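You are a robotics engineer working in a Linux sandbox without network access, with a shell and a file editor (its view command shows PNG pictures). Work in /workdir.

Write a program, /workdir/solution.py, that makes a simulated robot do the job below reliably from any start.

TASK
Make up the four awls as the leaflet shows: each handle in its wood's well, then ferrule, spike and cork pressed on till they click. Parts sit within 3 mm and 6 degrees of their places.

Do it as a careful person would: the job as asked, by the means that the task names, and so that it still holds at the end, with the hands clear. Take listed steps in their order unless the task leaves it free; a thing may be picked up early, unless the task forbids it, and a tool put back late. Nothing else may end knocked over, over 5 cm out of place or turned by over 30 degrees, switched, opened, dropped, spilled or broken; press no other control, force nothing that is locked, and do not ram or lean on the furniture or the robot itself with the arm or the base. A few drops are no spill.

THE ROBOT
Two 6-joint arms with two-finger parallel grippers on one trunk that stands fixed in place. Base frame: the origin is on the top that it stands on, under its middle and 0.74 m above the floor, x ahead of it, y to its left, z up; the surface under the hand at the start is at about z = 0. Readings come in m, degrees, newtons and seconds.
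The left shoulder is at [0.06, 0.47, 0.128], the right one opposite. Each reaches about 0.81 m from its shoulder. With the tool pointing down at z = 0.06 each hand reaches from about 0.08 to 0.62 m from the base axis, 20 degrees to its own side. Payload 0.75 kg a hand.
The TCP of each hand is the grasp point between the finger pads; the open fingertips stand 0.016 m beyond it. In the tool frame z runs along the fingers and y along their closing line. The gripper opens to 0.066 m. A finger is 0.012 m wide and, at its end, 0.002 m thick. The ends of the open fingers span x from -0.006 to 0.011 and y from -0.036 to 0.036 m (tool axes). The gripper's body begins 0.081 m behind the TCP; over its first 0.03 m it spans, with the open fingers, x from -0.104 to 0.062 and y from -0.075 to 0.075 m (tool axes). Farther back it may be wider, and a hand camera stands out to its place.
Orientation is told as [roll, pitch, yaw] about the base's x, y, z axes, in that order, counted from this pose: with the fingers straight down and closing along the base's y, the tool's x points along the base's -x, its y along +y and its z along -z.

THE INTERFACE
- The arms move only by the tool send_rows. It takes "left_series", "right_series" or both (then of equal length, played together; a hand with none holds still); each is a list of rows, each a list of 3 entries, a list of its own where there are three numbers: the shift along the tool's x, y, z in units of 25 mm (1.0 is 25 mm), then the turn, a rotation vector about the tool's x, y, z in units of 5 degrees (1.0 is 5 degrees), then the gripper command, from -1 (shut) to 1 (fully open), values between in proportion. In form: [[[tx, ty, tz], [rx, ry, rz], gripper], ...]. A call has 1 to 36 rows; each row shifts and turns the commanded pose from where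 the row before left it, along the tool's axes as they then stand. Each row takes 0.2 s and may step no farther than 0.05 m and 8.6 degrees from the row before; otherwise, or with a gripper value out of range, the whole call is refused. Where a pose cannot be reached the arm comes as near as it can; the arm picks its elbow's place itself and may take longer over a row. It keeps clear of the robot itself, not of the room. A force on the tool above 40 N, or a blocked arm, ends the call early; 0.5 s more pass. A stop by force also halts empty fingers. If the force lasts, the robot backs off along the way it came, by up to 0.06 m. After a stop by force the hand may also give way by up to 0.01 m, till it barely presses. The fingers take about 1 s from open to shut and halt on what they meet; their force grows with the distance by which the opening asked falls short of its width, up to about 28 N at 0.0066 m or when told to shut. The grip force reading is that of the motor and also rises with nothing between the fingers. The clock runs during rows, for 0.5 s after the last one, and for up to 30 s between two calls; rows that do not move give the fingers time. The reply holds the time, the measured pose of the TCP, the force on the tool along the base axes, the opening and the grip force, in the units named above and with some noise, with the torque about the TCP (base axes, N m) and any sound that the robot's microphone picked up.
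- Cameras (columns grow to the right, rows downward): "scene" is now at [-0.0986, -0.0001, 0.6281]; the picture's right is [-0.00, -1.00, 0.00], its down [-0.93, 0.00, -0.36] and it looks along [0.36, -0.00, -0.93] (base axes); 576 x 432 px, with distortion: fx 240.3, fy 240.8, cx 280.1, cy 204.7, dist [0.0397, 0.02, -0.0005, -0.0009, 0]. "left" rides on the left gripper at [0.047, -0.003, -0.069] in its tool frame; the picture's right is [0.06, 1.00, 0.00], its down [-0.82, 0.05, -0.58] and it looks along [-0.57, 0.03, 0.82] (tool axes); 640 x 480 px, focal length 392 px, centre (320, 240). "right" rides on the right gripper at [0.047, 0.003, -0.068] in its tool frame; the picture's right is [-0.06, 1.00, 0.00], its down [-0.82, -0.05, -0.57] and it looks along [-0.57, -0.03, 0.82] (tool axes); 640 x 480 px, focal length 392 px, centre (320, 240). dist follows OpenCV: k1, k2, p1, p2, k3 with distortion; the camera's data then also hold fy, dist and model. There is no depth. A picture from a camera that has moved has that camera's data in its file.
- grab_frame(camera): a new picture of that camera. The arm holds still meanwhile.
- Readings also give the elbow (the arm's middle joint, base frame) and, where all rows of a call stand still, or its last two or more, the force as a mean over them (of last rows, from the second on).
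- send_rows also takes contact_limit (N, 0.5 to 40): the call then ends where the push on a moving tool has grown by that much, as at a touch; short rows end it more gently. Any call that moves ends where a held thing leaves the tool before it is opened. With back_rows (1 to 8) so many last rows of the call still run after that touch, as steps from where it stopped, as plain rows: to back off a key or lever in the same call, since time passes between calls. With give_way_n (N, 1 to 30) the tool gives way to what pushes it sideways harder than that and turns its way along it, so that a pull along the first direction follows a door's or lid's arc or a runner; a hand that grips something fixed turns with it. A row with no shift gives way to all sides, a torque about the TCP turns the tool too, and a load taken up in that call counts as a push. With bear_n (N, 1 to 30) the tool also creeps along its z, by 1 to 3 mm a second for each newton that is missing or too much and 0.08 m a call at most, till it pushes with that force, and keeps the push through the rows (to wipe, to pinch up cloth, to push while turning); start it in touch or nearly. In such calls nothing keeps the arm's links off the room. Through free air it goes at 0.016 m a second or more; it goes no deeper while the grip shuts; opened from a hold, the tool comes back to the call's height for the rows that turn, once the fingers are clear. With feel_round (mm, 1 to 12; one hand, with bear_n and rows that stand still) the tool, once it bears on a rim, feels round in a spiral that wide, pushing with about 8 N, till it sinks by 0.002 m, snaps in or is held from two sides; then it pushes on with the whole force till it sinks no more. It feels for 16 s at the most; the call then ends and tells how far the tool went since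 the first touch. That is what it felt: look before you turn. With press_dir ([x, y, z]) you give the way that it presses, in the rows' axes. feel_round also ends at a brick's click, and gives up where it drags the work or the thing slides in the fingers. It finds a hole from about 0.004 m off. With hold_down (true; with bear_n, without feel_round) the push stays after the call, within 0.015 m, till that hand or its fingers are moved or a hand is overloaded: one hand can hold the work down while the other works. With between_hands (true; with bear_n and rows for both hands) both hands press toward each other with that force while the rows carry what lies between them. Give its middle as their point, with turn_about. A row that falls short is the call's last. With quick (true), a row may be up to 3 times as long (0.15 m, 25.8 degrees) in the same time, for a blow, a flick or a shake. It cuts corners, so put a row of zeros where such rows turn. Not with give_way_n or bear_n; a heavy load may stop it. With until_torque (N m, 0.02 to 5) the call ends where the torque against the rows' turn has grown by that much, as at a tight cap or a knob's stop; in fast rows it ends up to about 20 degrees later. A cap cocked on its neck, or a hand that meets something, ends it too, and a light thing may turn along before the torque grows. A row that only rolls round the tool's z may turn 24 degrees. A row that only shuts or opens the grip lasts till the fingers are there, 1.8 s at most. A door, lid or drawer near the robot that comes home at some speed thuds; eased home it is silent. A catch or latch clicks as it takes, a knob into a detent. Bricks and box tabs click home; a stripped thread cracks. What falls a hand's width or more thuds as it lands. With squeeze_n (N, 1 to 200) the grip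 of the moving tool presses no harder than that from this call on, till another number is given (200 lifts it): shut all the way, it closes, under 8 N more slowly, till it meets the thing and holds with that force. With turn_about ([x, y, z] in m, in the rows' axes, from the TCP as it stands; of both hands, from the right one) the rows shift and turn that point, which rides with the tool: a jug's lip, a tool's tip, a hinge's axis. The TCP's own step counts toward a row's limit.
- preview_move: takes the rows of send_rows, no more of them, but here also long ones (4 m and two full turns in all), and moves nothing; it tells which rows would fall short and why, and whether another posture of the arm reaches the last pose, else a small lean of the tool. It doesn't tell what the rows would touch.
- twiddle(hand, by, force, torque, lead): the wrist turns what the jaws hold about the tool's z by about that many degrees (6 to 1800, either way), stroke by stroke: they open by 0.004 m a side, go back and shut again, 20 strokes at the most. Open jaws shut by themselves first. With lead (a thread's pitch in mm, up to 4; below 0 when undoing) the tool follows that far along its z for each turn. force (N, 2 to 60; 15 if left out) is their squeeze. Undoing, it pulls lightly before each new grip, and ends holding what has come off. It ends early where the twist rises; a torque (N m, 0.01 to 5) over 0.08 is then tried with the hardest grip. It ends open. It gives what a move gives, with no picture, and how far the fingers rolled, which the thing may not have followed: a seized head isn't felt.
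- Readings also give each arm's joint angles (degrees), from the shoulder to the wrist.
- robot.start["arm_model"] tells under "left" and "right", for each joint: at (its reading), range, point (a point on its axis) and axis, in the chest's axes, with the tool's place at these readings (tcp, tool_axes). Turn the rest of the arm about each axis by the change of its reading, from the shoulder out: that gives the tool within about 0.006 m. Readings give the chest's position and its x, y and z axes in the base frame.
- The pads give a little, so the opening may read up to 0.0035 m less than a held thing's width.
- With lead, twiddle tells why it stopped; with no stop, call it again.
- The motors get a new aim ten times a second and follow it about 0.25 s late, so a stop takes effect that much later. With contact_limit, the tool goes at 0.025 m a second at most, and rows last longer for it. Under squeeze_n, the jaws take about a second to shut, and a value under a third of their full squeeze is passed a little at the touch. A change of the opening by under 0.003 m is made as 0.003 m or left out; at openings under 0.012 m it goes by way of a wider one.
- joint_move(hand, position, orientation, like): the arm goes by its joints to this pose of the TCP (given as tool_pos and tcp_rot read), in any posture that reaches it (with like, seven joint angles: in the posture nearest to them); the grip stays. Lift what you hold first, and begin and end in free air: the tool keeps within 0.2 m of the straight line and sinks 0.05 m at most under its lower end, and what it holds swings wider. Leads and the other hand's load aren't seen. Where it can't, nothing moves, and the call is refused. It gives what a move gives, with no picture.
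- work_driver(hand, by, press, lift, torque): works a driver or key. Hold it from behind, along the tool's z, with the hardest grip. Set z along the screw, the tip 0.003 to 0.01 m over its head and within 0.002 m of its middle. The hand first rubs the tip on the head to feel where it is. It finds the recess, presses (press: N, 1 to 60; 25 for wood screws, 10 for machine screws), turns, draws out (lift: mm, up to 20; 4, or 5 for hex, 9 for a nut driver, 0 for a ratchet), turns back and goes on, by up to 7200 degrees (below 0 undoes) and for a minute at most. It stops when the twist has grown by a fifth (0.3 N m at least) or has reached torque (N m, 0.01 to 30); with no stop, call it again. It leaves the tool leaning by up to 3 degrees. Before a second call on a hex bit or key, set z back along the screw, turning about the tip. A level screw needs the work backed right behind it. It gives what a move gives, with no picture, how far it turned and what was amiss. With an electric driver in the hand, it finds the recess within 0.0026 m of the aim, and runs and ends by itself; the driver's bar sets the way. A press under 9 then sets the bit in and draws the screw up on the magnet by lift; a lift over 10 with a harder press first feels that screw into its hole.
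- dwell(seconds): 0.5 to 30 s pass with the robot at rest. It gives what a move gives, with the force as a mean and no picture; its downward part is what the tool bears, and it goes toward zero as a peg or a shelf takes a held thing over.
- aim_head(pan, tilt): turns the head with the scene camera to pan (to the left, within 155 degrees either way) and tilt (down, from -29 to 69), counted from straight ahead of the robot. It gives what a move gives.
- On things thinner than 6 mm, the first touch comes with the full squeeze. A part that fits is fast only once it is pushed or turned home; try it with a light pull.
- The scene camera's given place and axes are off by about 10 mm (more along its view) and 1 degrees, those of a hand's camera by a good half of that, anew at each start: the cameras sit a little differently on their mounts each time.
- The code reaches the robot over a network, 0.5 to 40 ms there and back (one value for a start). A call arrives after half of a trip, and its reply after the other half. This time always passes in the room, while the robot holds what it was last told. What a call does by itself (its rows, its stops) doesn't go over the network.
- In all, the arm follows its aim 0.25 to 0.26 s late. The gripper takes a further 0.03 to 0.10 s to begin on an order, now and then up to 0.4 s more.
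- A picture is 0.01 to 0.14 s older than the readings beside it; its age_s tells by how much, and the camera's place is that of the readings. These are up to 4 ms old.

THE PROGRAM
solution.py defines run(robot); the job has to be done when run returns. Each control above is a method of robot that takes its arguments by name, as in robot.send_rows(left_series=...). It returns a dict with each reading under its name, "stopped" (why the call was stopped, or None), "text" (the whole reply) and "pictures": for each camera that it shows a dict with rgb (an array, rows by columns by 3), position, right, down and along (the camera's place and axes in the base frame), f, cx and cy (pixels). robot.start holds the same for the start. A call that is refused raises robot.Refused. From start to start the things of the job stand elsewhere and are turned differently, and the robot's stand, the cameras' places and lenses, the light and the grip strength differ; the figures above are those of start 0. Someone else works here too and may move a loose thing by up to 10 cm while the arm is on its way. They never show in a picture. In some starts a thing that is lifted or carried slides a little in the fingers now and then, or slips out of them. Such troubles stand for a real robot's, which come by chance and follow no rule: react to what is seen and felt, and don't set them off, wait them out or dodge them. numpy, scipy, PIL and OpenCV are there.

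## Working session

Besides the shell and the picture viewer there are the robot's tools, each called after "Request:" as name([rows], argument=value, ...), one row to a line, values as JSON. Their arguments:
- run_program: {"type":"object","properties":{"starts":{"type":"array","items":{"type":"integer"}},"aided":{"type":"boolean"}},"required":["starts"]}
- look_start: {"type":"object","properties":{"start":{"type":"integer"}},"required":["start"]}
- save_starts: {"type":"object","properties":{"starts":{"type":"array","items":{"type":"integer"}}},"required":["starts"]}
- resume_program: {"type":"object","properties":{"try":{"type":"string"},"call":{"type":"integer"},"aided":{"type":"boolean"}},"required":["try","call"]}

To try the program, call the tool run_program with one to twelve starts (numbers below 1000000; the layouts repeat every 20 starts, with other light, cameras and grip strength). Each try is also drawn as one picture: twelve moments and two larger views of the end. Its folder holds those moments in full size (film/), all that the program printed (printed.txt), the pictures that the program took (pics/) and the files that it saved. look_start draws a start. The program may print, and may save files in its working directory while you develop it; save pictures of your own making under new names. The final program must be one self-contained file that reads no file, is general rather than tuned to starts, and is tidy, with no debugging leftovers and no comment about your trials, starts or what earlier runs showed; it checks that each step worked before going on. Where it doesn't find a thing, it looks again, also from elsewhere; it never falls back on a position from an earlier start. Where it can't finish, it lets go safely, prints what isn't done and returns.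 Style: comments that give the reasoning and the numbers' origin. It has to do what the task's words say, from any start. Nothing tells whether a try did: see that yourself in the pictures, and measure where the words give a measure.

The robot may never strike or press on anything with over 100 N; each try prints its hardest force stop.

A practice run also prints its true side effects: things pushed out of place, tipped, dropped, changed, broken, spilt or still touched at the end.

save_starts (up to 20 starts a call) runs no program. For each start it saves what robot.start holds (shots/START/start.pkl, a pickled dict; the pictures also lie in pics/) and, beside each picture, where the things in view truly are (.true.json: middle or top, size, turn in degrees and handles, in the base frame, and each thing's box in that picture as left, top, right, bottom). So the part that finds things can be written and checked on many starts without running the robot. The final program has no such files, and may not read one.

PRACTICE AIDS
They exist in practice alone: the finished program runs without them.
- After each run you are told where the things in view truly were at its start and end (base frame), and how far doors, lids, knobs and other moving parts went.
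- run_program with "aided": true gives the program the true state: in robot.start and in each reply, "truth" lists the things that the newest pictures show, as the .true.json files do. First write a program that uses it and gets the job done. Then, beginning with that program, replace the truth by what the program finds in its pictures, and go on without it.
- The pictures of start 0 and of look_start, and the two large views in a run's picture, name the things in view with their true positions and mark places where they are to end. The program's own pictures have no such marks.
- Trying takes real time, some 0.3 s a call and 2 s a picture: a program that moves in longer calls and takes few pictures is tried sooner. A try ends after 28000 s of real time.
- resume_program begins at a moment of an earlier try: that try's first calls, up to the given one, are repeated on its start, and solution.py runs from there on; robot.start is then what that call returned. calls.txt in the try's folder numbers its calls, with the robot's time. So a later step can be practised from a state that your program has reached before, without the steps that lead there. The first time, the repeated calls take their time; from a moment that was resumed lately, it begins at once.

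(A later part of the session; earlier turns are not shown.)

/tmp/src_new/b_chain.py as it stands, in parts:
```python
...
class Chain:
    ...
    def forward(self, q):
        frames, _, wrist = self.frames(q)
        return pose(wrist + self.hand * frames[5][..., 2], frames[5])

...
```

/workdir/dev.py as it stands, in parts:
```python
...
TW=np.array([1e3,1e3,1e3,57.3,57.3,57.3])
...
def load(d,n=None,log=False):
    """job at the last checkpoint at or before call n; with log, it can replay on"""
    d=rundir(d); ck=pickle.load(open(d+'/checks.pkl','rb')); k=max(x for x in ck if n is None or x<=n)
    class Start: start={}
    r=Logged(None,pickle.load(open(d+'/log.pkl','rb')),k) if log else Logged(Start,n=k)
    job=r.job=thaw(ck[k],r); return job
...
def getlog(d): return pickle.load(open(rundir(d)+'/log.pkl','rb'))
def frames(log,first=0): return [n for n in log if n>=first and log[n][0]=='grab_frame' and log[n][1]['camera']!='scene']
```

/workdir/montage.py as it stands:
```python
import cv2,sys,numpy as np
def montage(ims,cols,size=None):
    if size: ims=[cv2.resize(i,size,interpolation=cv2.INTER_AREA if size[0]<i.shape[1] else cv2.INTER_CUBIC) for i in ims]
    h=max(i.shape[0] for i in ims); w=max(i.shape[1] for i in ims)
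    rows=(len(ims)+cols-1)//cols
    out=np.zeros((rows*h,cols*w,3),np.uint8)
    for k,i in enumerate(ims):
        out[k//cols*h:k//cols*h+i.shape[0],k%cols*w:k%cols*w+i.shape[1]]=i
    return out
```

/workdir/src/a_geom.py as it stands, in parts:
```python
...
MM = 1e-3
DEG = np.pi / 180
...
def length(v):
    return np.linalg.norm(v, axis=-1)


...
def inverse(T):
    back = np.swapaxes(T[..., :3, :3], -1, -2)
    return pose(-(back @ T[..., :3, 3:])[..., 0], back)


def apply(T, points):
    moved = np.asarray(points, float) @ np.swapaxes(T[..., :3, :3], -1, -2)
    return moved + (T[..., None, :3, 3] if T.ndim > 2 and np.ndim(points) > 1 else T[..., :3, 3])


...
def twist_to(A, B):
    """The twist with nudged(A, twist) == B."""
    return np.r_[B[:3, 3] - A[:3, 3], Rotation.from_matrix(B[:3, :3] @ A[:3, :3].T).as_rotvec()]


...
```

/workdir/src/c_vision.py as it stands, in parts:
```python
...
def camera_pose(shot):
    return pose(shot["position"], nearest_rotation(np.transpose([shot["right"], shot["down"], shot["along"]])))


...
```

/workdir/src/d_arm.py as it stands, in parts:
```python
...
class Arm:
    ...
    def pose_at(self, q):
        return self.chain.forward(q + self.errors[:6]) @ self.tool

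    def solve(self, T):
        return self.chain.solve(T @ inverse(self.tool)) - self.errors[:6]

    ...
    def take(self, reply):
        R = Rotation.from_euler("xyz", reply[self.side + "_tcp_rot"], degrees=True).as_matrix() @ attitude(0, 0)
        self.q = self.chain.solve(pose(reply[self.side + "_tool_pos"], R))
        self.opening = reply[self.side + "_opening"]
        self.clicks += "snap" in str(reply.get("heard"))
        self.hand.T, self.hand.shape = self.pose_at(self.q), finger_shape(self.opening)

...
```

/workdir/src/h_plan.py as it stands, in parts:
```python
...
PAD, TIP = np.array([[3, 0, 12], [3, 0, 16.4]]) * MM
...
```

Request:
run_program(starts=[0,2,6,8], aided=true)

```text
start 0: the program ran to its end; ended at 1341 s after 670 calls; force stops 0; side effects: none; picture: runs/034_start0/film.png
truly, at the start (base frame, m): blackwood handle middle [0.153, 0.104, 0.04], turned 146.0 degrees; boxwood handle middle [0.339, 0.286, 0.04], turned 69.0 degrees; padauk handle middle [0.1, 0.201, 0.04], turned -155.0 degrees; purpleheart handle middle [0.224, 0.299, 0.04], turned 80.0 degrees; brass ferrule middle [0.456, 0.331, 0.007], turned -29.0 degrees; steel spike middle [0.394, -0.154, 0.052], turned 87.0 degrees; cork guard middle [0.25, -0.162, 0.008], turned -45.0 degrees; brass ferrule middle [0.187, 0.167, 0.007], turned -120.0 degrees; steel spike middle [0.392, -0.194, 0.052], turned 87.0 degrees; cork guard middle [0.385, -0.344, 0.008], turned 2.0 degrees; brass ferrule middle [0.223, 0.214, 0.007], turned -41.0 degrees; steel spike middle [0.39, -0.234, 0.052], turned 87.0 degrees; cork guard middle [0.088, -0.091, 0.008], turned -7.0 degrees; brass ferrule middle [0.253, -0.239, 0.007], turned 32.0 degrees; steel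 spike middle [0.389, -0.274, 0.052], turned 87.0 degrees; cork guard middle [0.187, 0.014, 0.008], turned 167.0 degrees
truly, at the end (base frame, m): blackwood handle middle [0.318, 0.136, 0.05], turned -163.0 degrees; boxwood handle middle [0.318, 0.072, 0.05], turned 35.0 degrees; padauk handle middle [0.318, 0.008, 0.05], turned -85.0 degrees; purpleheart handle middle [0.318, -0.056, 0.05], turned 68.0 degrees; brass ferrule middle [0.318, 0.136, 0.083], turned 158.0 degrees; steel spike middle [0.318, -0.056, 0.112], turned 79.0 degrees; cork guard middle [0.318, -0.056, 0.153], turned -44.0 degrees; brass ferrule middle [0.318, 0.072, 0.083], turned -114.0 degrees; steel spike middle [0.318, 0.008, 0.112], turned 46.0 degrees; cork guard middle [0.318, 0.136, 0.153], turned -79.0 degrees; brass ferrule middle [0.318, 0.008, 0.083], turned -31.0 degrees; steel spike middle [0.318, 0.072, 0.112], turned 106.0 degrees; cork guard middle [0.318, 0.008, 0.153], turned -65.0 degrees; brass ferrule middle [0.318, -0.056, 0.083], turned 40.0 degrees; steel spike middle [0.318, 0.136, 0.112], turned 90.0 degrees; cork guard middle [0.318, 0.072, 0.153], turned -86.0 degrees

start 2: the program ran to its end; ended at 2054 s after 906 calls; force stops 0; side effects: none; picture: runs/034_start2/film.png
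truly, at the start (base frame, m): blackwood handle middle [0.162, 0.32, 0.04], turned -168.0 degrees; boxwood handle middle [0.313, 0.064, 0.04], turned -12.0 degrees; padauk handle middle [0.095, 0.012, 0.04], turned -90.0 degrees; purpleheart handle middle [0.002, 0.2, 0.04], turned -27.0 degrees; brass ferrule middle [0.282, -0.105, 0.007], turned -31.0 degrees; steel spike middle [0.311, -0.225, 0.052], turned 91.0 degrees; cork guard middle [0.32, 0.008, 0.008], turned 112.0 degrees; brass ferrule middle [0.271, 0.216, 0.007], turned -88.0 degrees; steel spike middle [0.312, -0.265, 0.052], turned 91.0 degrees; cork guard middle [0.218, -0.412, 0.008], turned 157.0 degrees; brass ferrule middle [0.09, -0.072, 0.007], turned 120.0 degrees; steel spike middle [0.312, -0.305, 0.052], turned 91.0 degrees; cork guard middle [0.302, -0.167, 0.008], turned -133.0 degrees; brass ferrule middle [0.176, 0.173, 0.007], turned -180.0 degrees; steel spike middle [0.313, -0.345, 0.052], turned 91.0 degrees; cork guard middle [0.238, -0.191, 0.008], turned 171.0 degrees
truly, at the end (base frame, m): blackwood handle middle [0.218, 0.086, 0.05], turned -177.0 degrees; boxwood handle middle [0.267, 0.054, 0.033], turned -60.0 degrees; padauk handle middle [0.218, -0.042, 0.05], turned -69.0 degrees; purpleheart handle middle [0.218, -0.106, 0.05], turned 23.0 degrees; brass ferrule middle [0.218, -0.106, 0.083], turned -137.0 degrees; steel spike middle [0.218, -0.042, 0.112], turned 65.0 degrees; cork guard middle [0.218, -0.042, 0.153], turned 15.0 degrees; brass ferrule middle [0.218, 0.086, 0.083], turned -106.0 degrees; steel spike middle [0.218, -0.106, 0.112], turned 69.0 degrees; cork guard middle [0.218, -0.412, 0.008], turned 157.0 degrees; brass ferrule middle [0.09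, -0.072, 0.007], turned 120.0 degrees; steel spike middle [0.315, -0.306, 0.052], turned 89.0 degrees; cork guard middle [0.218, 0.086, 0.153], turned -55.0 degrees; brass ferrule middle [0.218, -0.042, 0.083], turned 124.0 degrees; steel spike middle [0.218, 0.086, 0.112], turned 138.0 degrees; cork guard middle [0.218, -0.106, 0.153], turned -102.0 degrees

start 6: the program ran to its end; ended at 1377 s after 676 calls; force stops 0; side effects: none; picture: runs/034_start6/film.png
truly, at the start (base frame, m): blackwood handle middle [0.443, 0.298, 0.04], turned 68.0 degrees; boxwood handle middle [0.36, -0.116, 0.04], turned 103.0 degrees; padauk handle middle [0.085, 0.029, 0.04], turned 83.0 degrees; purpleheart handle middle [0.164, 0.342, 0.04], turned 113.0 degrees; brass ferrule middle [0.182, 0.234, 0.007], turned 158.0 degrees; steel spike middle [0.211, -0.251, 0.052], turned 69.0 degrees; cork guard middle [0.31, 0.034, 0.008], turned 71.0 degrees; brass ferrule middle [0.118, 0.193, 0.007], turned -156.0 degrees; steel spike middle [0.197, -0.288, 0.052], turned 69.0 degrees; cork guard middle [0.174, -0.091, 0.008], turned -62.0 degrees; brass ferrule middle [0.181, 0.167, 0.007], turned 115.0 degrees; steel spike middle [0.183, -0.326, 0.052], turned 69.0 degrees; cork guard middle [0.141, -0.136, 0.008], turned -108.0 degrees; brass ferrule middle [0.351, 0.117, 0.007], turned 46.0 degrees; steel spike middle [0.169, -0.363, 0.052], turned 69.0 degrees; cork guard middle [0.349, -0.174, 0.008], turned -73.0 degrees
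truly, at the end (base frame, m): blackwood handle middle [0.268, 0.086, 0.05], turned -1.0 degrees; boxwood handle middle [0.268, 0.022, 0.05], turned 123.0 degrees; padauk handle middle [0.268, -0.042, 0.05], turned 122.0 degrees; purpleheart handle middle [0.268, -0.106, 0.05], turned -128.0 degrees; brass ferrule middle [0.268, 0.022, 0.083], turned 145.0 degrees; steel spike middle [0.268, 0.086, 0.112], turned -155.0 degrees; cork guard middle [0.268, 0.086, 0.153], turned 52.0 degrees; brass ferrule middle [0.268, -0.106, 0.083], turned -106.0 degrees; steel spike middle [0.268, 0.022, 0.112], turned 94.0 degrees; cork guard middle [0.268, -0.106, 0.153], turned -11.0 degrees; brass ferrule middle [0.268, 0.086, 0.083], turned 125.0 degrees; steel spike middle [0.268, -0.042, 0.112], turned 59.0 degrees; cork guard middle [0.268, -0.042, 0.153], turned -16.0 degrees; brass ferrule middle [0.268, -0.042, 0.083], turned 125.0 degrees; steel spike middle [0.268, -0.106, 0.112], turned 106.0 degrees; cork guard middle [0.268, 0.022, 0.153], turned -29.0 degrees

start 8: the program ran to its end; ended at 1744 s after 932 calls; force stops 0; side effects: none; picture: runs/034_start8/film.png
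truly, at the start (base frame, m): blackwood handle middle [0.212, 0.452, 0.04], turned -88.0 degrees; boxwood handle middle [0.216, 0.185, 0.04], turned 17.0 degrees; padauk handle middle [0.365, 0.143, 0.04], turned 136.0 degrees; purpleheart handle middle [0.311, 0.299, 0.04], turned -81.0 degrees; brass ferrule middle [0.395, 0.067, 0.007], turned 81.0 degrees; steel spike middle [0.384, -0.151, 0.052], turned 110.0 degrees; cork guard middle [0.433, 0.194, 0.008], turned -150.0 degrees; brass ferrule middle [0.051, 0.201, 0.007], turned 23.0 degrees; steel spike middle [0.398, -0.189, 0.052], turned 110.0 degrees; cork guard middle [0.317, -0.094, 0.008], turned 123.0 degrees; brass ferrule middle [0.122, 0.061, 0.007], turned 142.0 degrees; steel spike middle [0.411, -0.226, 0.052], turned 110.0 degrees; cork guard middle [0.19, -0.363, 0.008], turned -10.0 degrees; brass ferrule middle [0.234, 0.132, 0.007], turned -63.0 degrees; steel spike middle [0.424, -0.264, 0.052], turned 110.0 degrees; cork guard middle [0.438, 0.049, 0.008], turned 57.0 degrees
truly, at the end (base frame, m): blackwood handle middle [0.318, 0.186, 0.05], turned -127.0 degrees; boxwood handle middle [0.318, 0.122, 0.05], turned 29.0 degrees; padauk handle middle [0.318, 0.058, 0.05], turned 130.0 degrees; purpleheart handle middle [0.318, -0.006, 0.05], turned -110.0 degrees; brass ferrule middle [0.318, 0.058, 0.083], turned -158.0 degrees; cork guard middle [0.318, 0.186, 0.153], turned 41.0 degrees; brass ferrule middle [0.318, 0.186, 0.083], turned 24.0 degrees; steel spike middle [0.318, -0.006, 0.112], turned 134.0 degrees; cork guard middle [0.318, -0.006, 0.153], turned -59.0 degrees; brass ferrule middle [0.318, -0.006, 0.083], turned -82.0 degrees; steel spike middle [0.318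, 0.058, 0.112], turned 104.0 degrees; cork guard middle [0.318, 0.058, 0.153], turned -33.0 degrees; brass ferrule middle [0.318, 0.122, 0.083], turned -42.0 degrees; cork guard middle [0.318, 0.122, 0.153], turned 22.0 degrees; star knob middle [0.28, -0.52, 0.012], turned 90.0 degrees; padauk segment middle [0.275, -0.625, 0.011], turned -93.0 degrees
```

```bash
cd /workdir; for s in 0 6 8 2; do echo == $s; grep -E 'SETBACK|TRUTH|Traceback|Not done|All four|spent|Error' runs/034_start$s/printed.txt | cut -c1-170; grep '!!' runs/034_start$s/printed.txt | grep -v snap | cut -c1-200; done
```

```text
== 0
[506] SETBACK the cork did not click
[615] SETBACK stopped in row 23 (left hand): the held thing left the tool; the commanded pose is now the measured one
All four awls are made up.
spent 826 of 926 s, cpu 97, calls 670, t 1341
[615] !! stopped in row 23 (left hand): the held thing left the tool; the commanded pose is now the measured one None
== 6
All four awls are made up.
spent 858 of 968 s, cpu 108, calls 676, t 1377
== 8
[63] TRUTH unmodelled drilled spike block [ 404.0 -208.0   14.0] 0
[198] SETBACK the ferrule would not go in
[329] SETBACK the ferrule would not go in
[384] SETBACK the ferrule would not go in
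[413] SETBACK the ferrule did not click
[581] TRUTH unmodelled drilled spike block [ 406.0 -207.0   14.0] 0
[627] SETBACK the spike would not go in
All four awls are made up.
spent 1238 of 1375 s, cpu 136, calls 932, t 1744
== 2
[90] SETBACK stopped in row 9 (left hand): the held thing left the tool; the commanded pose is now the measured one
[95] TRUTH unmodelled boxwood handle [267.0  54.0  33.0] 60
[765] SETBACK the handle was not seen
[906] SETBACK the handle was out of reach
[906] SETBACK the handle was out of reach
[906] SETBACK the handle was out of reach
[906] SETBACK the handle was out of reach
[906] SETBACK the handle was out of reach
[906] SETBACK the handle was out of reach
[906] SETBACK the handle was out of reach
Traceback (most recent call last):
Traceback (most recent call last):
spent 1267 of 1464 s, cpu 195, calls 906, t 2054
[90] !! stopped in row 9 (left hand): the held thing left the tool; the commanded pose is now the measured one None
```

View /workdir/runs/034_start2/film.png

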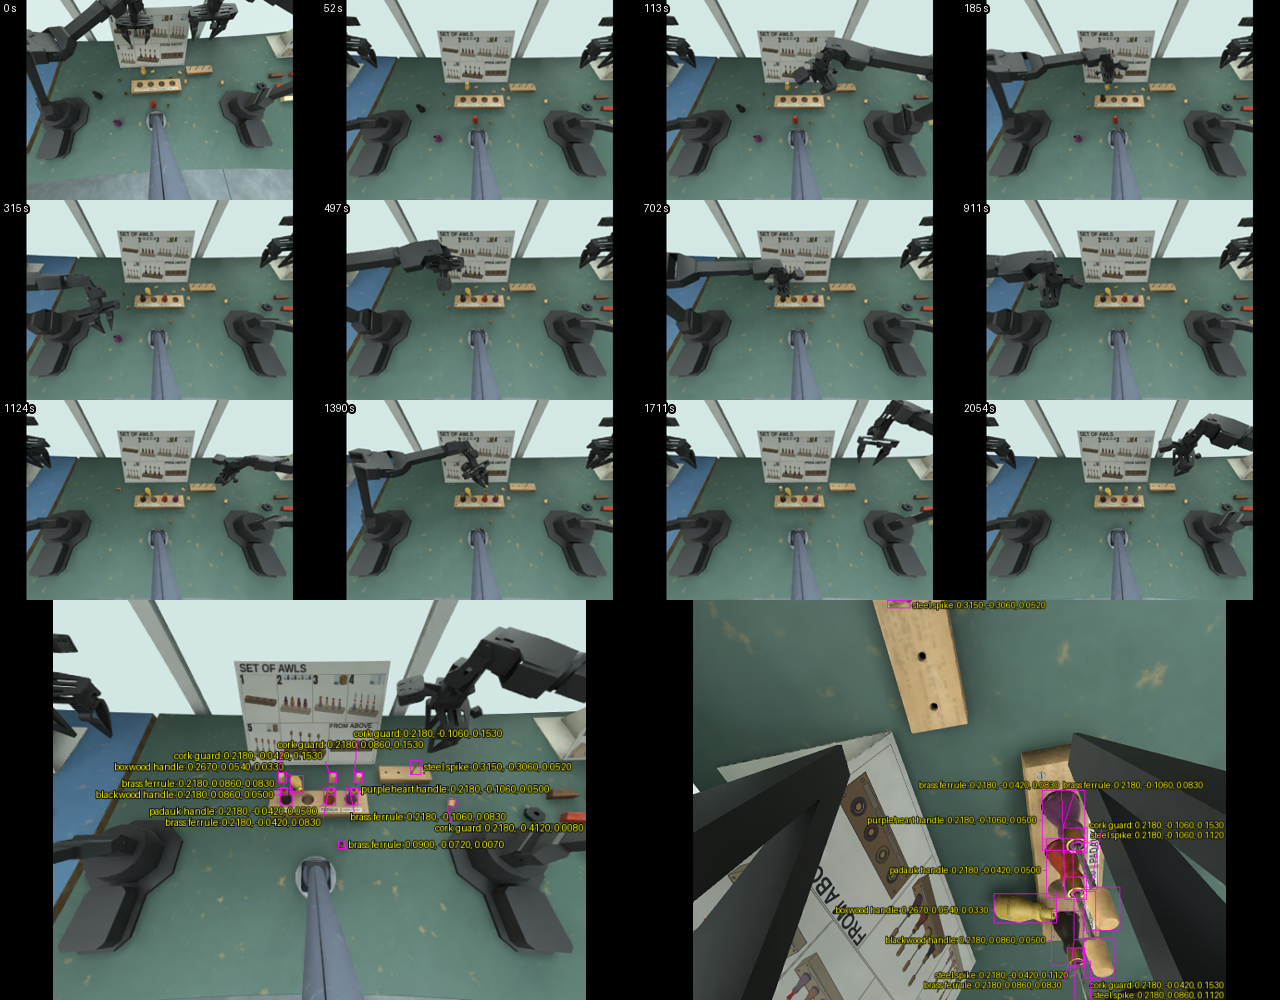

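```bash
cd /workdir && cat t_tr.py; grep -E '^\[(8[0-9]|9[0-9]|10[0-3])\]' runs/034_start2/printed.txt | grep -v ' slid \[' | cut -c1-170; echo; grep -E '^\[(60[5-9]|61[0-9]|62[0-9]|63[0-5])\]' runs/034_start0/printed.txt | grep -v ' slid \[' | cut -c1-170; python t_tr.py 034_start0 600 640 cork | tail -12 | cut -c1-250
```

```text
from dev import *
run,a,b=sys.argv[1],int(sys.argv[2]),int(sys.argv[3]); names=sys.argv[4:]
log=getlog(run); last=None
for n in log:
    if not a<=n<=b: continue
    tr=log[n][2].get('truth') if log[n][0]=='grab_frame' else None
    if not tr: continue
    out=[(t['name'][:5],(np.array(t['centre'])*1e3).round().astype(int).tolist(),t.get('tilt'),int(round(t['foot_top_z'][0]*1e3))) for t in tr if any(k in t['name'] for k in names) and (t['centre'][2]>0.06 or 'handle' in t['name'])]
    print(n,*out)
[81] costs [ 1.5 99.0 99.0 99.0  0.0 99.0 99.0 99.0  2.2] 3
[81] plan handle [311.5  63.5  42.7] left 0.01 0 to [216.5  22.3]
[83] look left True [-0.5  0.1  0.0  0.0  0.1  0.0]
[83] see handle 0.97
[83] approach handle True [-0.2  0.6  0.0  0.0  0.0  0.0]
[85] see handle 0.97
[85] approach handle False [-0.2  0.0  0.0  0.0  0.0  0.0]
[86] trim [ 1.4 -0.2  1.1]
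[87] trim [-0.5  0.0  0.5]
[88] grip handle 11.40
[90] !! stopped in row 9 (left hand): the held thing left the tool; the commanded pose is now the measured one None
[90] SETBACK stopped in row 9 (left hand): the held thing left the tool; the commanded pose is now the measured one
[91] forget handle [309.7  78.7  91.5]
[95] look left True [-0.0  0.0 -0.1 -0.0 -0.0  0.0]
[95] TRUTH unmodelled boxwood handle [267.0  54.0  33.0] 60
[97] look left True [ 0.0  0.5 -0.1  0.0 -0.0 -0.0]
[99] look left True [ 0.1 -0.3 -0.2 -0.0 -0.1  0.0]
[102] look right False [0.0 0.0 0.0 0.0 0.0 0.0]

[606] look left False [0.0 0.0 0.0 0.0 0.0 0.0]
[606] see cork 0.98
[606] approach cork False [ 0.2 -0.0  0.0 -0.0  0.0  0.0]
[607] trim [ 0.9 -1.0 -0.7]
[608] trim [ 1.4 -1.1  0.9]
[610] grip cork 14.90
[613] look left False [0.0 0.0 0.0 0.0 0.0 0.0]
[613] held 0.92 [-0.7  0.5  1.2 -0.1 -0.3  1.1]
[613] stop False [209.4 138.4   8.7] [ 0.3  1.0 -0.0] 6.98 q [ -66.4   26.8  101.1    4.6   59.6 -145.6]
[615] !! stopped in row 23 (left hand): the held thing left the tool; the commanded pose is now the measured one None
[615] SETBACK stopped in row 23 (left hand): the held thing left the tool; the commanded pose is now the measured one
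[616] forget cork [206.7 134.2  58.1]
[620] look left True [-0.1  0.2  0.2  0.0 -0.0  0.0]
[620] new cork None [207.8 122.0  12.0] True [  1.0   1.0   0.9 125.0   0.8]
[620] costs [0.0] 1
[620] plan cork [207.8 122.0  12.0] left 0.00 0 to [318.0  72.1]
[622] look left True [ 0.2  0.1 -0.0  0.1 -0.1 -0.0]
[622] see cork 0.98
[622] approach cork True [0.1 0.4 0.0 0.0 0.0 0.0]
[624] see cork 0.84
[624] approach cork False [-0.0  0.4  0.0  0.0  0.0  0.0]
[625] trim [-0.4  1.3 -1.1]
[626] trim [ 0.4 -0.7  0.8]
[627] grip cork 14.60
[630]   slid cork 0.88 0.89
[630] held 0.88 [ 0.2 -0.6  0.5  1.1  0.7  0.0]
[630] stop True [318.0  72.1 143.1] [0.0 0.0 1.0] 0.00 q [-56.6  34.4  57.4  -1.2  87.7   2.0]
[632] look left True [-0.0  0.0 -0.2 -0.0  0.0  0.0]
[632]   slid handle 0.88 0.88
[632] base 0.88 [ -0.4  32.0 -22.2] [-0.0  0.0]
[632] held 0.93 [ 0.2 -0.5  0.8  0.9  0.7  0.0]
[634] base 0.92 [ -0.3  32.2 -22.2] [0.0 0.0]
[634] held 0.91 [ 0.2 -0.5  0.8  0.9  0.6  0.0]
[634] line up [-0.6 -1.0  1.3] axis [-0.1 -0.1]
[635] trimmed [ 0.3 -0.7  4.1]
604 ('cork ', [318, -56, 153], 0, 141) ('cork ', [318, 136, 153], 0, 141) ('cork ', [318, 8, 153], 0, 141)
606 ('cork ', [318, -56, 153], 0, 141) ('cork ', [318, 136, 153], 0, 141) ('cork ', [318, 8, 153], 0, 141)
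613 ('cork ', [318, -56, 153], 0, 141) ('cork ', [318, 136, 153], 0, 141) ('cork ', [318, 8, 153], 0, 141)
620 ('cork ', [318, -56, 153], 0, 141) ('cork ', [318, 136, 153], 0, 141) ('cork ', [318, 8, 153], 0, 141)
622 ('cork ', [318, -56, 153], 0, 141) ('cork ', [318, 136, 153], 0, 141) ('cork ', [318, 8, 153], 0, 141)
624 ('cork ', [318, -56, 153], 0, 141) ('cork ', [318, 136, 153], 0, 141) ('cork ', [318, 8, 153], 0, 141)
630 ('cork ', [318, -56, 153], 0, 141) ('cork ', [318, 136, 153], 0, 141) ('cork ', [318, 8, 153], 0, 141) ('cork ', [204, 132, 62], 0, 50)
632 ('cork ', [318, -56, 153], 0, 141) ('cork ', [318, 136, 153], 0, 141) ('cork ', [318, 8, 153], 0, 141) ('cork ', [309, 86, 224], 1, 211)
634 ('cork ', [318, -56, 153], 0, 141) ('cork ', [318, 136, 153], 0, 141) ('cork ', [318, 8, 153], 0, 141) ('cork ', [319, 72, 173], 1, 161)
637 ('cork ', [318, -56, 153], 0, 141) ('cork ', [318, 136, 153], 0, 141) ('cork ', [318, 8, 153], 0, 141) ('cork ', [320, 72, 163], 0, 151)
```

```bash
cd /workdir && awk -F'[][]' '$2>=160 && $2<=215' runs/034_start8/printed.txt | grep -v ' slid \|look \|see \|approach' | cut -c1-150
```

```text
[161] base 0.94 [  0.1  32.7 -22.2] [-0.1 -0.0]
[161] held 0.97 [ 0.1 -0.1  0.5 -0.3  0.1  0.0]
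[161] line up [-0.4 -1.7  0.7] axis [ 0.5 -0.3]
[162] trimmed [ 0.2 -0.5  4.7]
[163] dipped 0 0.00 [ 0.5 -0.1 -0.0] [0.7, -0.9, 7.2]
[164] held 0.96 [ 0.0 -0.1  0.5 -0.3  0.2  0.0]
[164] dipped seen [1.6 0.7 0.1]
[166] base 0.96 [  0.2  32.8 -22.2] [-0.1 -0.1]
[166] held 0.97 [ 0.1 -0.1  0.4 -0.3  0.2 -0.0]
[166] line up [-3.1 -1.0  1.8] axis [ 0.4 -0.0]
[168] base 0.94 [  0.3  32.6 -22.2] [-0.2 -0.1]
[168] held 0.97 [ 0.1 -0.1  0.5 -0.3  0.0 -0.0]
[168] line up [-1.3 -1.1  2.1] axis [-0.3 -0.2]
[169] trimmed [-0.7 -0.1  3.4]
[170] dipped 0 -0.03 [ 0.7 -0.8  0.5] [-1.1, 0.8, 4.6]
[171] held 0.99 [ 0.1 -0.1  0.5 -0.4  0.3 -0.0]
[171] dipped seen [1.6 0.2 0.2]
[173] base 0.90 [  0.3  32.5 -22.2] [-0.2 -0.1]
[173] held 0.94 [ 0.1 -0.1  0.5 -0.3  0.1 -0.0]
[173] line up [-2.4 -0.2  2.7] axis [-0.4 -0.2]
[175] base 0.92 [  0.4  32.5 -22.2] [-0.1 -0.1]
[175] held 0.97 [ 0.1 -0.1  0.4 -0.3  0.0 -0.0]
[175] line up [-1.0 -0.5  1.5] axis [-0.1 -0.3]
[176] trimmed [-0.6  0.3  4.0]
[177] dipped 1.50 -0.09 [ 1.1 -0.7  0.2] [1.3, -0.8, 7.2]
[178] held 0.96 [ 0.1 -0.1  0.4 -0.3  0.1 -0.0]
[178] dipped seen [ 3.0 -0.8 -0.0]
[180] base 0.94 [  0.4  32.5 -22.2] [-0.2 -0.1]
[180] held 0.93 [ 0.0 -0.1  0.5 -0.3 -0.1 -0.0]
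[180] line up [-3.8  0.6  0.6] axis [-0.8 -0.1]
[182] base 0.93 [  0.4  32.5 -22.1] [-0.1 -0.1]
[182] held 0.99 [ 0.1 -0.1  0.5 -0.3  0.1 -0.0]
[182] line up [-0.6 -0.5  1.6] axis [ 0.3 -0.3]
[183] trimmed [-0.3 -0.7  4.1]
[184] dipped -1.50 0.00 [ 1.1 -0.0  0.3] [-1.1, 0.4, 6.2]
[185] held 0.97 [ 0.1 -0.1  0.5 -0.2  0.1  0.0]
[185] dipped seen [0.4 1.9 0.2]
[187] base 0.96 [  0.1  32.5 -22.1] [-0.2 -0.1]
[187] held 0.96 [ 0.1 -0.1  0.5 -0.3 -0.2 -0.0]
[187] line up [-2.0 -1.8 -0.1] axis [-0.3 -0.5]
[188] trimmed [-0.4 -0.0  4.6]
[189] dipped 3 -0.09 [ 1.0 -0.0  0.2] [-1.3, 3.4, 2.3]
[190] held 0.96 [ 0.1 -0.1  0.5 -0.2 -0.2 -0.0]
[190] dipped seen [ 4.1 -1.1  0.1]
[192] base 0.95 [  0.2  32.4 -22.1] [-0.2 -0.1]
[192] held 0.97 [ 0.0 -0.1  0.6 -0.2 -0.3 -0.0]
[192] line up [-5.5  0.5  1.3] axis [-0.9 -0.1]
[194] base 0.89 [  0.2  32.4 -22.1] [-0.2 -0.1]
[194] held 0.97 [ 0.1 -0.1  0.5 -0.3  0.1  0.0]
[194] line up [-1.3 -1.5  1.0] axis [ 0.4 -0.1]
[195] trimmed [-0.7  0.1  4.1]
[196] dipped -3 -0.06 [0.1 0.9 0.3] [-2.3, 4.6, 1.4]
[197] held 0.99 [ 0.1 -0.1  0.5 -0.2  0.0  0.0]
[197] dipped seen [-1.1  3.8 -0.2]
[198] SETBACK the ferrule would not go in
[200] stop True [318.7 121.9  76.2] [-0.0 -0.0  1.0] 0.51 q [-56.3  28.8  81.2   7.0  68.0 -62.5]
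[202] base 0.93 [ -0.1  31.9 -22.2] [-0.1  0.0]
[202] held 0.99 [ 0.1  0.0  0.6 -0.0 -0.3 -0.0]
[204] base 0.93 [  0.1  32.0 -22.1] [-0.1  0.0]
[204] held 0.99 [ 0.1  0.0  0.5 -0.1 -0.3 -0.0]
[204] line up [-0.6 -0.6 -0.5] axis [-0.3  0.2]
[205] dipped 0 0.00 [ 0.1  0.0 -4.9] [0.2, -1.5, -0.7]
[206] held 0.98 [ 0.1  0.0  0.5 -0.3 -0.1  0.0]
[206] dipped seen [-0.1  0.1 -5.1]
[207] lowered [-0.4  0.6  2.1] [0.4, -1.7, 0.3]
[208] lowered [-0.6  0.3  1.8] [0.0, 1.4, 1.3]
[211] press plan left 0.51 0.00
[211] press plan right 1.51 30.00
[213] base 0.88 part 0.93 [-0.0  0.2 66.0] [0.1 0.3]
[215] base 0.88 part 0.94 [-0.0  0.2 66.1] [0.4 0.1]
```

```bash
cd /workdir && for s in 0 2 6 8; do echo == $s; grep -E 'plan |dipped [-0-9]' runs/034_start$s/printed.txt | grep -v 'press plan' | awk '/plan/{printf "\n%s %s %s %s:", $1,$3,$(NF-6),$(NF-3)} /dipped/{sub(/^[^ ]* dipped /,""); gsub(/\[ */,"["); split($0,a,"]"); printf " {%s]}", a[1]}' | cut -c1-200; echo; done
```

```text
== 0

[50] handle 42.7] 0: {0 0.00 [-1.2  0.5 -7.7]}
[70] handle 42.7] 10: {0 0.00 [-1.4  0.5 -4.6]}
[91] handle 42.7] 15: {0 0.00 [-0.5  0.6 -6.5]}
[112] handle 42.7] 15: {0 0.00 [-0.9  1.2 -6.1]}
[136] ferrule 7.0] 0: {0 0.00 [-0.2 -0.5 -7.0]}
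[173] ferrule 7.0] 0: {0 0.00 [-1.1  0.4 -8.8]}
[211] ferrule 7.0] 0: {0 0.00 [-0.4 -0.2 -7.0]}
[249] ferrule 7.0] -10: {0 0.00 [-0.8  1.0 -7.8]}
[291] spike 53.6] 35: {0 0.00 [-0.5 -0.6 -4.4]}
[329] spike 53.6] 20: {0 0.00 [-0.5  0.1 -8.2]}
[368] spike 53.5] 5: {0 0.00 [0.4  1.1 -2.8]} {0 1.20 [-1.5 -0.5 -7.0]}
[413] spike 53.6] 0: {0 0.00 [0.9  0.7 -3.8]} {0 1.20 [-0.2 -0.8 -2.1]} {1.50 1.15 [-0.4  0.7 -1.6]} {-1.50 1.20 [0.4 -0.2 -5.3]}
[467] cork 8.3] -45: {0 0.00 [0.8  0.9 -7.5]}
[522] cork 8.3] -50: {0 0.00 [0.6  0.1 -6.8]}
[560] cork 8.3] 55: {0 0.00 [0.5   0.9 -10.9]}
[602] cork 8.3] 100:
[620] cork 12.0] 0: {0 0.00 [0.7 -0.7 -6.6]}

== 2

[60] handle 42.7] 0: {0 0.00 [-0.1  0.6 -6.9]}
[81] handle 42.7] 0:
[123] handle 42.7] -30: {0 0.00 [0.4  0.8 -5.8]}
[144] handle left to: {0 0.00 [-0.2  1.7 -6.0]}
[277] ferrule 7.0] 0: {0 0.00 [-0.7  1.7 -5.3]}
[312] ferrule 7.0] 5: {0 0.00 [0.4 -1.0 -0.3]} {0 0.08 [-0.5  0.9 -5.3]}
[360] ferrule right to: {0 0.00 [-0.1 -0.7 -7.4]}
[465] cork 8.3] -85:
[484] spike 53.6] 15: {0 0.00 [0.4  0.4 -3.0]} {0 1.20 [0.3  1.1 -0.2]} {1.50 -0.01 [-0.1  0.1 -0.0]} {-1.50 -0.05 [-0.4  0.3 -8.4]}
[545] spike 54.1] 0: {0 0.00 [-0.5 -0.2 -5.7]}
[581] spike right to: {0 0.00 [-0.7 -0.1 -5.9]}
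[615] cork 8.3] -45: {0 0.00 [2.7 -0.2 -7.6]}
[656] cork right to: {0 0.00 [0.6  0.5 -6.5]}
[696] cork 8.3] -90:
[715] cork 8.3] -45: {0 0.00 [1.0 -0.4 -6.9]}
[761] handle 14.0] -150:
[906] handle 14.0] -150:
[906] handle 14.0] -150:
[906] handle 14.0] -150:
[906] handle 14.0] -150:
[906] handle 14.0] -150:
[906] handle 14.0] -150:
[906] handle 14.0] -150:

== 6

[56] handle 42.7] 5: {0 0.00 [0.5 -0.5 -7.2]}
[79] handle 42.7] 0: {0 0.00 [-0.4  1.2 -6.3]}
[100] handle left to: {0 0.00 [-0.0  0.7 -6.2]}
[121] handle 42.7] -30: {0 0.00 [-0.6  1.3 -4.8]}
[143] ferrule 7.0] 0: {0 0.00 [-0.2  0.2 -6.3]}
[180] ferrule 7.0] 0: {0 0.00 [0.4  0.2 -5.4]}
[219] ferrule 7.0] 5: {0 0.00 [-0.1  1.6 -6.7]}
[256] ferrule left to: {0 0.00 [0.2  0.0 -6.1]}
[294] cork 8.3] -90:
[312] cork 8.3] -150:
[324] spike 53.6] 20: {0 0.00 [0.2  0.5 -4.8]}
[361] spike 53.6] 5: {0 0.00 [-0.2 -0.6 -1.8]} {0 0.72 [0.1 -0.4 -8.2]}
[403] spike 53.6] 0: {0 0.00 [-1.0 -1.3 -5.8]}
[439] spike right to: {0 0.00 [-0.1 -0.5 -7.9]}
[476] cork right to: {0 0.00 [-0.1 -0.6 -7.4]}
[512] cork 8.3] -55: {0 0.00 [-0.2 -0.3 -7.6]}
[549] cork 8.3] -80:
[567] cork 8.3] -45: {0 0.00 [-0.4 -1.3 -6.9]}
[607] cork 8.3] 95:
[626] cork 8.3] -45: {0 0.00 [-0.5 -0.3 -7.9]}

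== 8

[63] handle 42.7] 0: {0 0.00 [-0.7  0.7 -4.4]}
[85] handle 42.7] 0: {0 0.00 [-0.6  0.5 -6.0]}
[106] handle 42.7] 0: {0 0.00 [-1.4  0.9 -7.1]}
[127] handle 42.7] 5: {0 0.00 [-0.3  1.5 -4.9]}
[148] ferrule 7.0] 5: {0 0.00 [0.5 -0.1 -0.0]} {0 -0.03 [0.7 -0.8  0.5]} {1.50 -0.09 [1.1 -0.7  0.2]} {-1.50 0.00 [1.1 -0.0  0.3]} {3 -0.09 [1.0 -0.0  0.2]} {-3 -0.06 [0.1 0.9 0.3]} {0 0.00 [0.1  0.0 
[226] ferrule 7.0] 5: {0 0.00 [-0.3 -1.5  0.5]} {0 -0.13 [-0.4  0.2 -8.8]}
[271] ferrule 7.0] 20: {0 0.00 [0.6 -0.1  0.9]} {0 -0.15 [1.6 -0.5  0.8]} {1.50 -0.15 [1.7 0.2 1.0]} {-1.50 -0.25 [1.4 -0.9  0.9]} {3 -0.19 [1.0 -0.6  1.1]} {-3 -0.28 [1.9 -0.8  1.2]} {0 0.00 [1.1 -0.
[432] ferrule 7.0] -30: {0 0.00 [-1.1  0.5 -1.3]} {0 0.45 [-0.9  1.1 -4.0]} {1.50 1.20 [-1.6  1.5 -0.1]} {-1.50 0.00 [-1.1  1.5 -4.2]}
[494] cork 8.3] -70:
[513] cork 8.3] -100:
[532] spike 53.6] 40: {0 0.00 [-0.5  0.5 -6.1]}
[568] spike 53.6] 30: {0 0.00 [1.1  0.5 -0.4]} {0 -0.03 [1.1  1.2 -0.5]} {1.50 0.11 [0.9  1.2 -0.5]} {-1.50 0.08 [-0.1 -0.0 -2.9]} {3 1.13 [1.7  1.6 -0.3]} {-3 -0.02 [0.4 -0.3 -3.3]} {0 0.00 [-0.7 -1.
[656] spike 53.6] 15: {0 0.00 [-0.4 -0.3 -8.0]}
[699] spike 53.6] 5: {0 0.00 [-0.0  0.5 -5.5]}
[732] cork 8.3] -45: {0 0.00 [0.4  1.0 -6.4]}
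[776] cork 8.3] -45: {0 0.00 [0.6  1.3 -8.7]}
[818] cork 8.3] 55: {0 0.00 [0.9  1.1 -5.8]}
[863] cork 8.3] -105:
[882] cork 8.3] -45: {0 0.00 [0.3  0.6 -5.5]}
```

```bash
cd /workdir && cat > t_x.py <<'EOF'
from dev import *
run=sys.argv[1]; a,b=int(sys.argv[2]),int(sys.argv[3]); side=sys.argv[4]
log=getlog(run); job=load(run,a); arm=job.bench.arms[side=='right']; q0=None
for n in range(a,b):
    name,kw,rep=log[n]
    if name=='grab_frame':
        q=arm.chain.solve(camera_pose(rep['pictures'][side])@inverse(arm.mount))
        tr=[(t['name'][:5],(np.array(t['centre'])*1e3).round(1).tolist(),t['tilt']) for t in rep['truth'] if t['centre'][2]>0.045 and length(np.array(t['centre'][:2])-arm.pose_at(q)[:2,3])<0.03]
    else:
        arm.take(rep); q=arm.q; tr=len(kw[side+'_series'])
    if q0 is None: q0=q; print(q/DEG); print(list(rep))
    print(n,name[:4],'t',rep.get('t'),(q-q0)/DEG,(apply(arm.pose_at(q),PAD)/MM).round(1),tr)
EOF
python t_x.py 034_start8 159 179 left
```

```text
[-54.66  21.28  79.62   2.57  73.99   0.83]
['stopped', 'text', 'taken', 'truth', 'pictures']
159 grab t None [0.00 0.00 0.00 0.00 0.00 0.00] [309.60 133.40 148.10] [('boxwo', [318.0, 122.0, 50.0], 0), ('brass', [309.0, 134.0, 146.0], 0)]
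160 send t 316.9 [ 0.08  4.91  1.77 -0.00 -6.22 -0.28] [318.30 122.40 103.60] 10
161 grab t None [ 0.24  4.90  1.85  0.02 -6.33 -0.14] [319.30 123.20 103.30] [('boxwo', [318.0, 122.0, 50.0], 0), ('brass', [319.0, 124.0, 101.0], 1)]
162 send t 319.3 [ 0.16  4.94  1.75 -0.20 -6.62 -0.44] [319.10 121.10 103.60] 8
163 send t 322.0 [ 0.15  5.60  1.68 -0.04 -6.59 -1.01] [319.50 121.40  98.90] 11
164 grab t None [ 0.33  5.58  1.70 -0.02 -6.63 -0.91] [320.60 122.20  98.90] [('boxwo', [318.0, 122.0, 50.0], 0), ('brass', [320.0, 123.0, 97.0], 1)]
165 send t 324.6 [ 0.31  5.17  1.64  0.08 -6.71 -1.20] [321.30 121.60 102.50] 9
166 grab t None [ 0.45  5.14  1.73  0.11 -6.76 -1.12] [322.10 122.60 102.20] [('boxwo', [318.0, 122.0, 50.0], 0), ('brass', [322.0, 123.0, 100.0], 0)]
167 send t 326.4 [-0.15  4.80  2.25  0.73 -7.20 -2.44] [319.50 121.80 102.20] 5
168 grab t None [-0.02  4.81  2.30  0.75 -7.25 -2.36] [320.30 122.50 101.80] [('boxwo', [318.0, 122.0, 50.0], 0), ('brass', [320.0, 123.0, 100.0], 0)]
169 send t 328.7 [-0.19  4.75  2.29  0.45 -7.17 -2.86] [318.30 121.30 102.30] 8
170 send t 331.5 [-0.26  5.37  1.95  0.81 -7.12 -3.37] [319.70 120.60  99.40] 11
171 grab t None [-0.10  5.36  2.03  0.85 -7.19 -3.31] [320.70 121.60  99.10] [('boxwo', [318.0, 122.0, 50.0], 0), ('brass', [320.0, 122.0, 97.0], 1)]
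172 send t 334.0 [-0.23  5.11  1.89  0.95 -7.08 -3.69] [320.40 120.80 101.70] 9
173 grab t None [-0.12  5.11  1.98  1.05 -7.20 -3.65] [321.30 121.50 101.30] [('boxwo', [318.0, 122.0, 50.0], 0), ('brass', [321.0, 122.0, 99.0], 1)]
174 send t 335.8 [-0.25  4.99  1.88  0.74 -6.74 -3.81] [319.00 121.20 102.60] 5
175 grab t None [-0.10  5.02  1.87  0.79 -6.75 -3.76] [320.10 121.90 102.50] [('boxwo', [318.0, 122.0, 50.0], 0), ('brass', [319.0, 122.0, 100.0], 0)]
176 send t 338.1 [-0.20  4.97  1.84  0.68 -6.86 -4.25] [319.50 120.70 103.00] 8
177 send t 340.9 [-0.26  5.75  1.43  1.04 -6.89 -4.85] [321.30 119.60  99.20] 11
178 grab t None [-0.11  5.72  1.52  1.05 -6.96 -4.77] [322.10 120.50  99.00] [('boxwo', [318.0, 122.0, 50.0], 0), ('brass', [321.0, 121.0, 97.0], 1)]
```

```bash
cd /workdir && cat > t_x.py <<'EOF'
from dev import *
for run in sys.argv[1:]:
    log=getlog(run); job=load(run,200); rows=[]
    for n in frames(log):
        name,kw,rep=log[n]; side=kw['camera']; arm=job.bench.arms[side=='right']
        if log[n-1][0]!='send_rows' or side+'_series' not in log[n-1][1]: continue
        arm.take(log[n-1][2]); T=arm.chain.forward(arm.q); Tp=camera_pose(rep['pictures'][side])@inverse(arm.mount)
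        rows.append((n,side=='right',*(twist_to(T,Tp)*TW),*((arm.chain.solve(Tp)-arm.q)/DEG),*(arm.q/DEG)))
    rows=np.array(rows)
    for s in (0,1):
        r=rows[rows[:,1]==s]; print(run,s,len(r),'mean',r[:,2:8].mean(0),'sd',r[:,2:8].std(0),'max',np.abs(r[:,2:5]).max(0))
np.set_printoptions(precision=1)
r=rows[(rows[:,0]>145)&(rows[:,0]<300)]
for x in r[::2]: print(int(x[0]),int(x[1]),x[2:5],(x[8:14]*10),x[14:].round().astype(int))
EOF
python t_x.py 034_start0 034_start6 034_start2 034_start8
```

```text
034_start0 0 82 mean [ 0.62  0.65 -0.24 -0.03 -0.01 -0.05] sd [0.43 0.48 0.19 0.04 0.05 0.03] max [1.73 1.18 0.68]
034_start0 1 85 mean [-0.47  0.87  0.03  0.00  0.07 -0.03] sd [0.41 0.42 0.40 0.04 0.05 0.04] max [1.96 1.44 0.92]
034_start6 0 77 mean [-0.79  0.37  0.21 -0.06  0.03 -0.04] sd [0.57 0.53 0.25 0.06 0.07 0.03] max [1.54 1.81 0.84]
034_start6 1 92 mean [-0.70 -0.59  0.03  0.05  0.06 -0.04] sd [0.79 0.38 0.17 0.09 0.05 0.03] max [1.59 1.55 0.44]
034_start2 0 143 mean [ 0.39 -0.65  0.01  0.02 -0.01  0.04] sd [0.44 0.54 0.18 0.04 0.04 0.04] max [1.12 1.62 0.55]
034_start2 1 140 mean [ 0.75  0.48  0.14 -0.01 -0.06 -0.03] sd [0.36 0.39 0.16 0.04 0.04 0.04] max [1.29 1.47 0.56]
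034_start8 0 185 mean [ 1.05  0.44 -0.25  0.03 -0.06  0.04] sd [0.74 0.47 0.33 0.03 0.03 0.03] max [2.57 1.11 1.29]
034_start8 1 77 mean [ 0.37  1.00  0.11 -0.06 -0.06 -0.04] sd [0.56 0.63 0.32 0.05 0.06 0.04] max [1.29 2.34 0.87]
150 0 [ 0.3  0.8 -0.2] [ 0.7 -1.2  1.9  0.3 -1.1  0.4] [-70  15  98   7  64 -56]
157 0 [ 0.2  0.8 -0.1] [ 0.5 -1.1  1.9  0.7 -1.2 -0.1] [-68  20 100   7  58 -55]
161 0 [ 1.0  0.8 -0.3] [ 1.6 -0.1  0.8  0.3 -1.1  1.4] [-55  26  81   3  68   1]
166 0 [ 0.8  1.0 -0.3] [ 1.5 -0.3  1.0  0.3 -0.6  0.8] [-54  26  81   3  67   0]
171 0 [ 1.0  0.9 -0.3] [ 1.6 -0.1  0.8  0.4 -0.7  0.6] [-55  27  82   3  67  -3]
175 0 [ 1.1  0.7 -0.1] [ 1.5  0.3 -0.1  0.5 -0.1  0.5] [-55  26  81   3  67  -3]
180 0 [ 1.0  0.9 -0.4] [ 1.5 -0.2  1.1  0.5 -1.2  0.9] [-55  26  81   4  67  -4]
185 0 [ 0.4  0.8 -0.2] [ 0.6 -0.6  1.2  1.0 -0.4 -0.2] [-55  27  81   3  68  -5]
190 0 [ 0.9  0.8 -0.1] [ 1.5 -0.6  1.1  0.1 -1.2  1.4] [-55  27  81   4  67  -6]
194 0 [ 0.9  0.6 -0.1] [ 1.2  0.2 -0.1  0.8  0.1  0.3] [-55  26  81   3  68  -6]
202 0 [ 0.1  0.4 -0.0] [ 0.1 -0.7  1.2  0.8 -0.8 -0.6] [-58  25  75   7  79 -63]
206 0 [-0.2  0.1 -0.2] [-0.6 -0.0  0.4  0.9  0.1 -1.7] [-56  29  79   6  71 -63]
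215 0 [-0.0  0.2 -0.1] [ 0.1 -0.2  0.3  0.0  0.0 -0.5] [-55  27  75   2  77 -70]
231 0 [ 2.4 -1.0 -0.3] [ 0.9  5.4 -9.5  0.9  3.6 -0.0] [-49  53  50  -2  79 127]
240 0 [ 1.2  0.7 -0.2] [ 1.4 -0.2  0.7  0.8 -1.0  0.9] [-60  31  66   3  78  -4]
244 0 [ 1.3  0.9 -0.3] [ 1.8 -0.1  0.8  0.1 -0.8  1.4] [-60  36  67   3  71  -5]
248 0 [ 0.9  0.9 -0.3] [ 1.3 -0.7  1.8  0.5 -1.7  0.6] [-59  36  67   3  72  -6]
258 0 [0.9 0.9 0.0] [ 1.3 -1.1  1.6  0.5 -1.1  1.2] [-60  33  56   2  91  -4]
273 0 [ 2.1 -0.8 -0.6] [ 1.9  2.9 -3.1  1.0  0.1  1.2] [-67  26  87 -19  69 106]
280 0 [ 2.1 -0.7 -0.5] [ 1.8  3.0 -3.9  1.9  1.7  0.3] [-70  28  90 -20  63 105]
284 0 [ 1.6  0.9 -0.2] [ 1.7 -0.1  0.6  0.7 -0.7  1.0] [-63  36  67   3  56   2]
289 0 [ 1.2  0.6 -0.5] [ 1.3  0.6 -0.1  0.3  0.0  0.6] [-63  37  67   4  56  -1]
294 0 [ 1.2  0.7 -0.5] [ 1.5 -0.0  1.1 -0.2 -1.5  1.1] [-63  37  67   4  56  -3]
298 0 [ 1.3  0.6 -0.6] [ 1.4  0.6  0.2  0.4 -0.5  1.2] [-63  37  67   5  57  -5]
```

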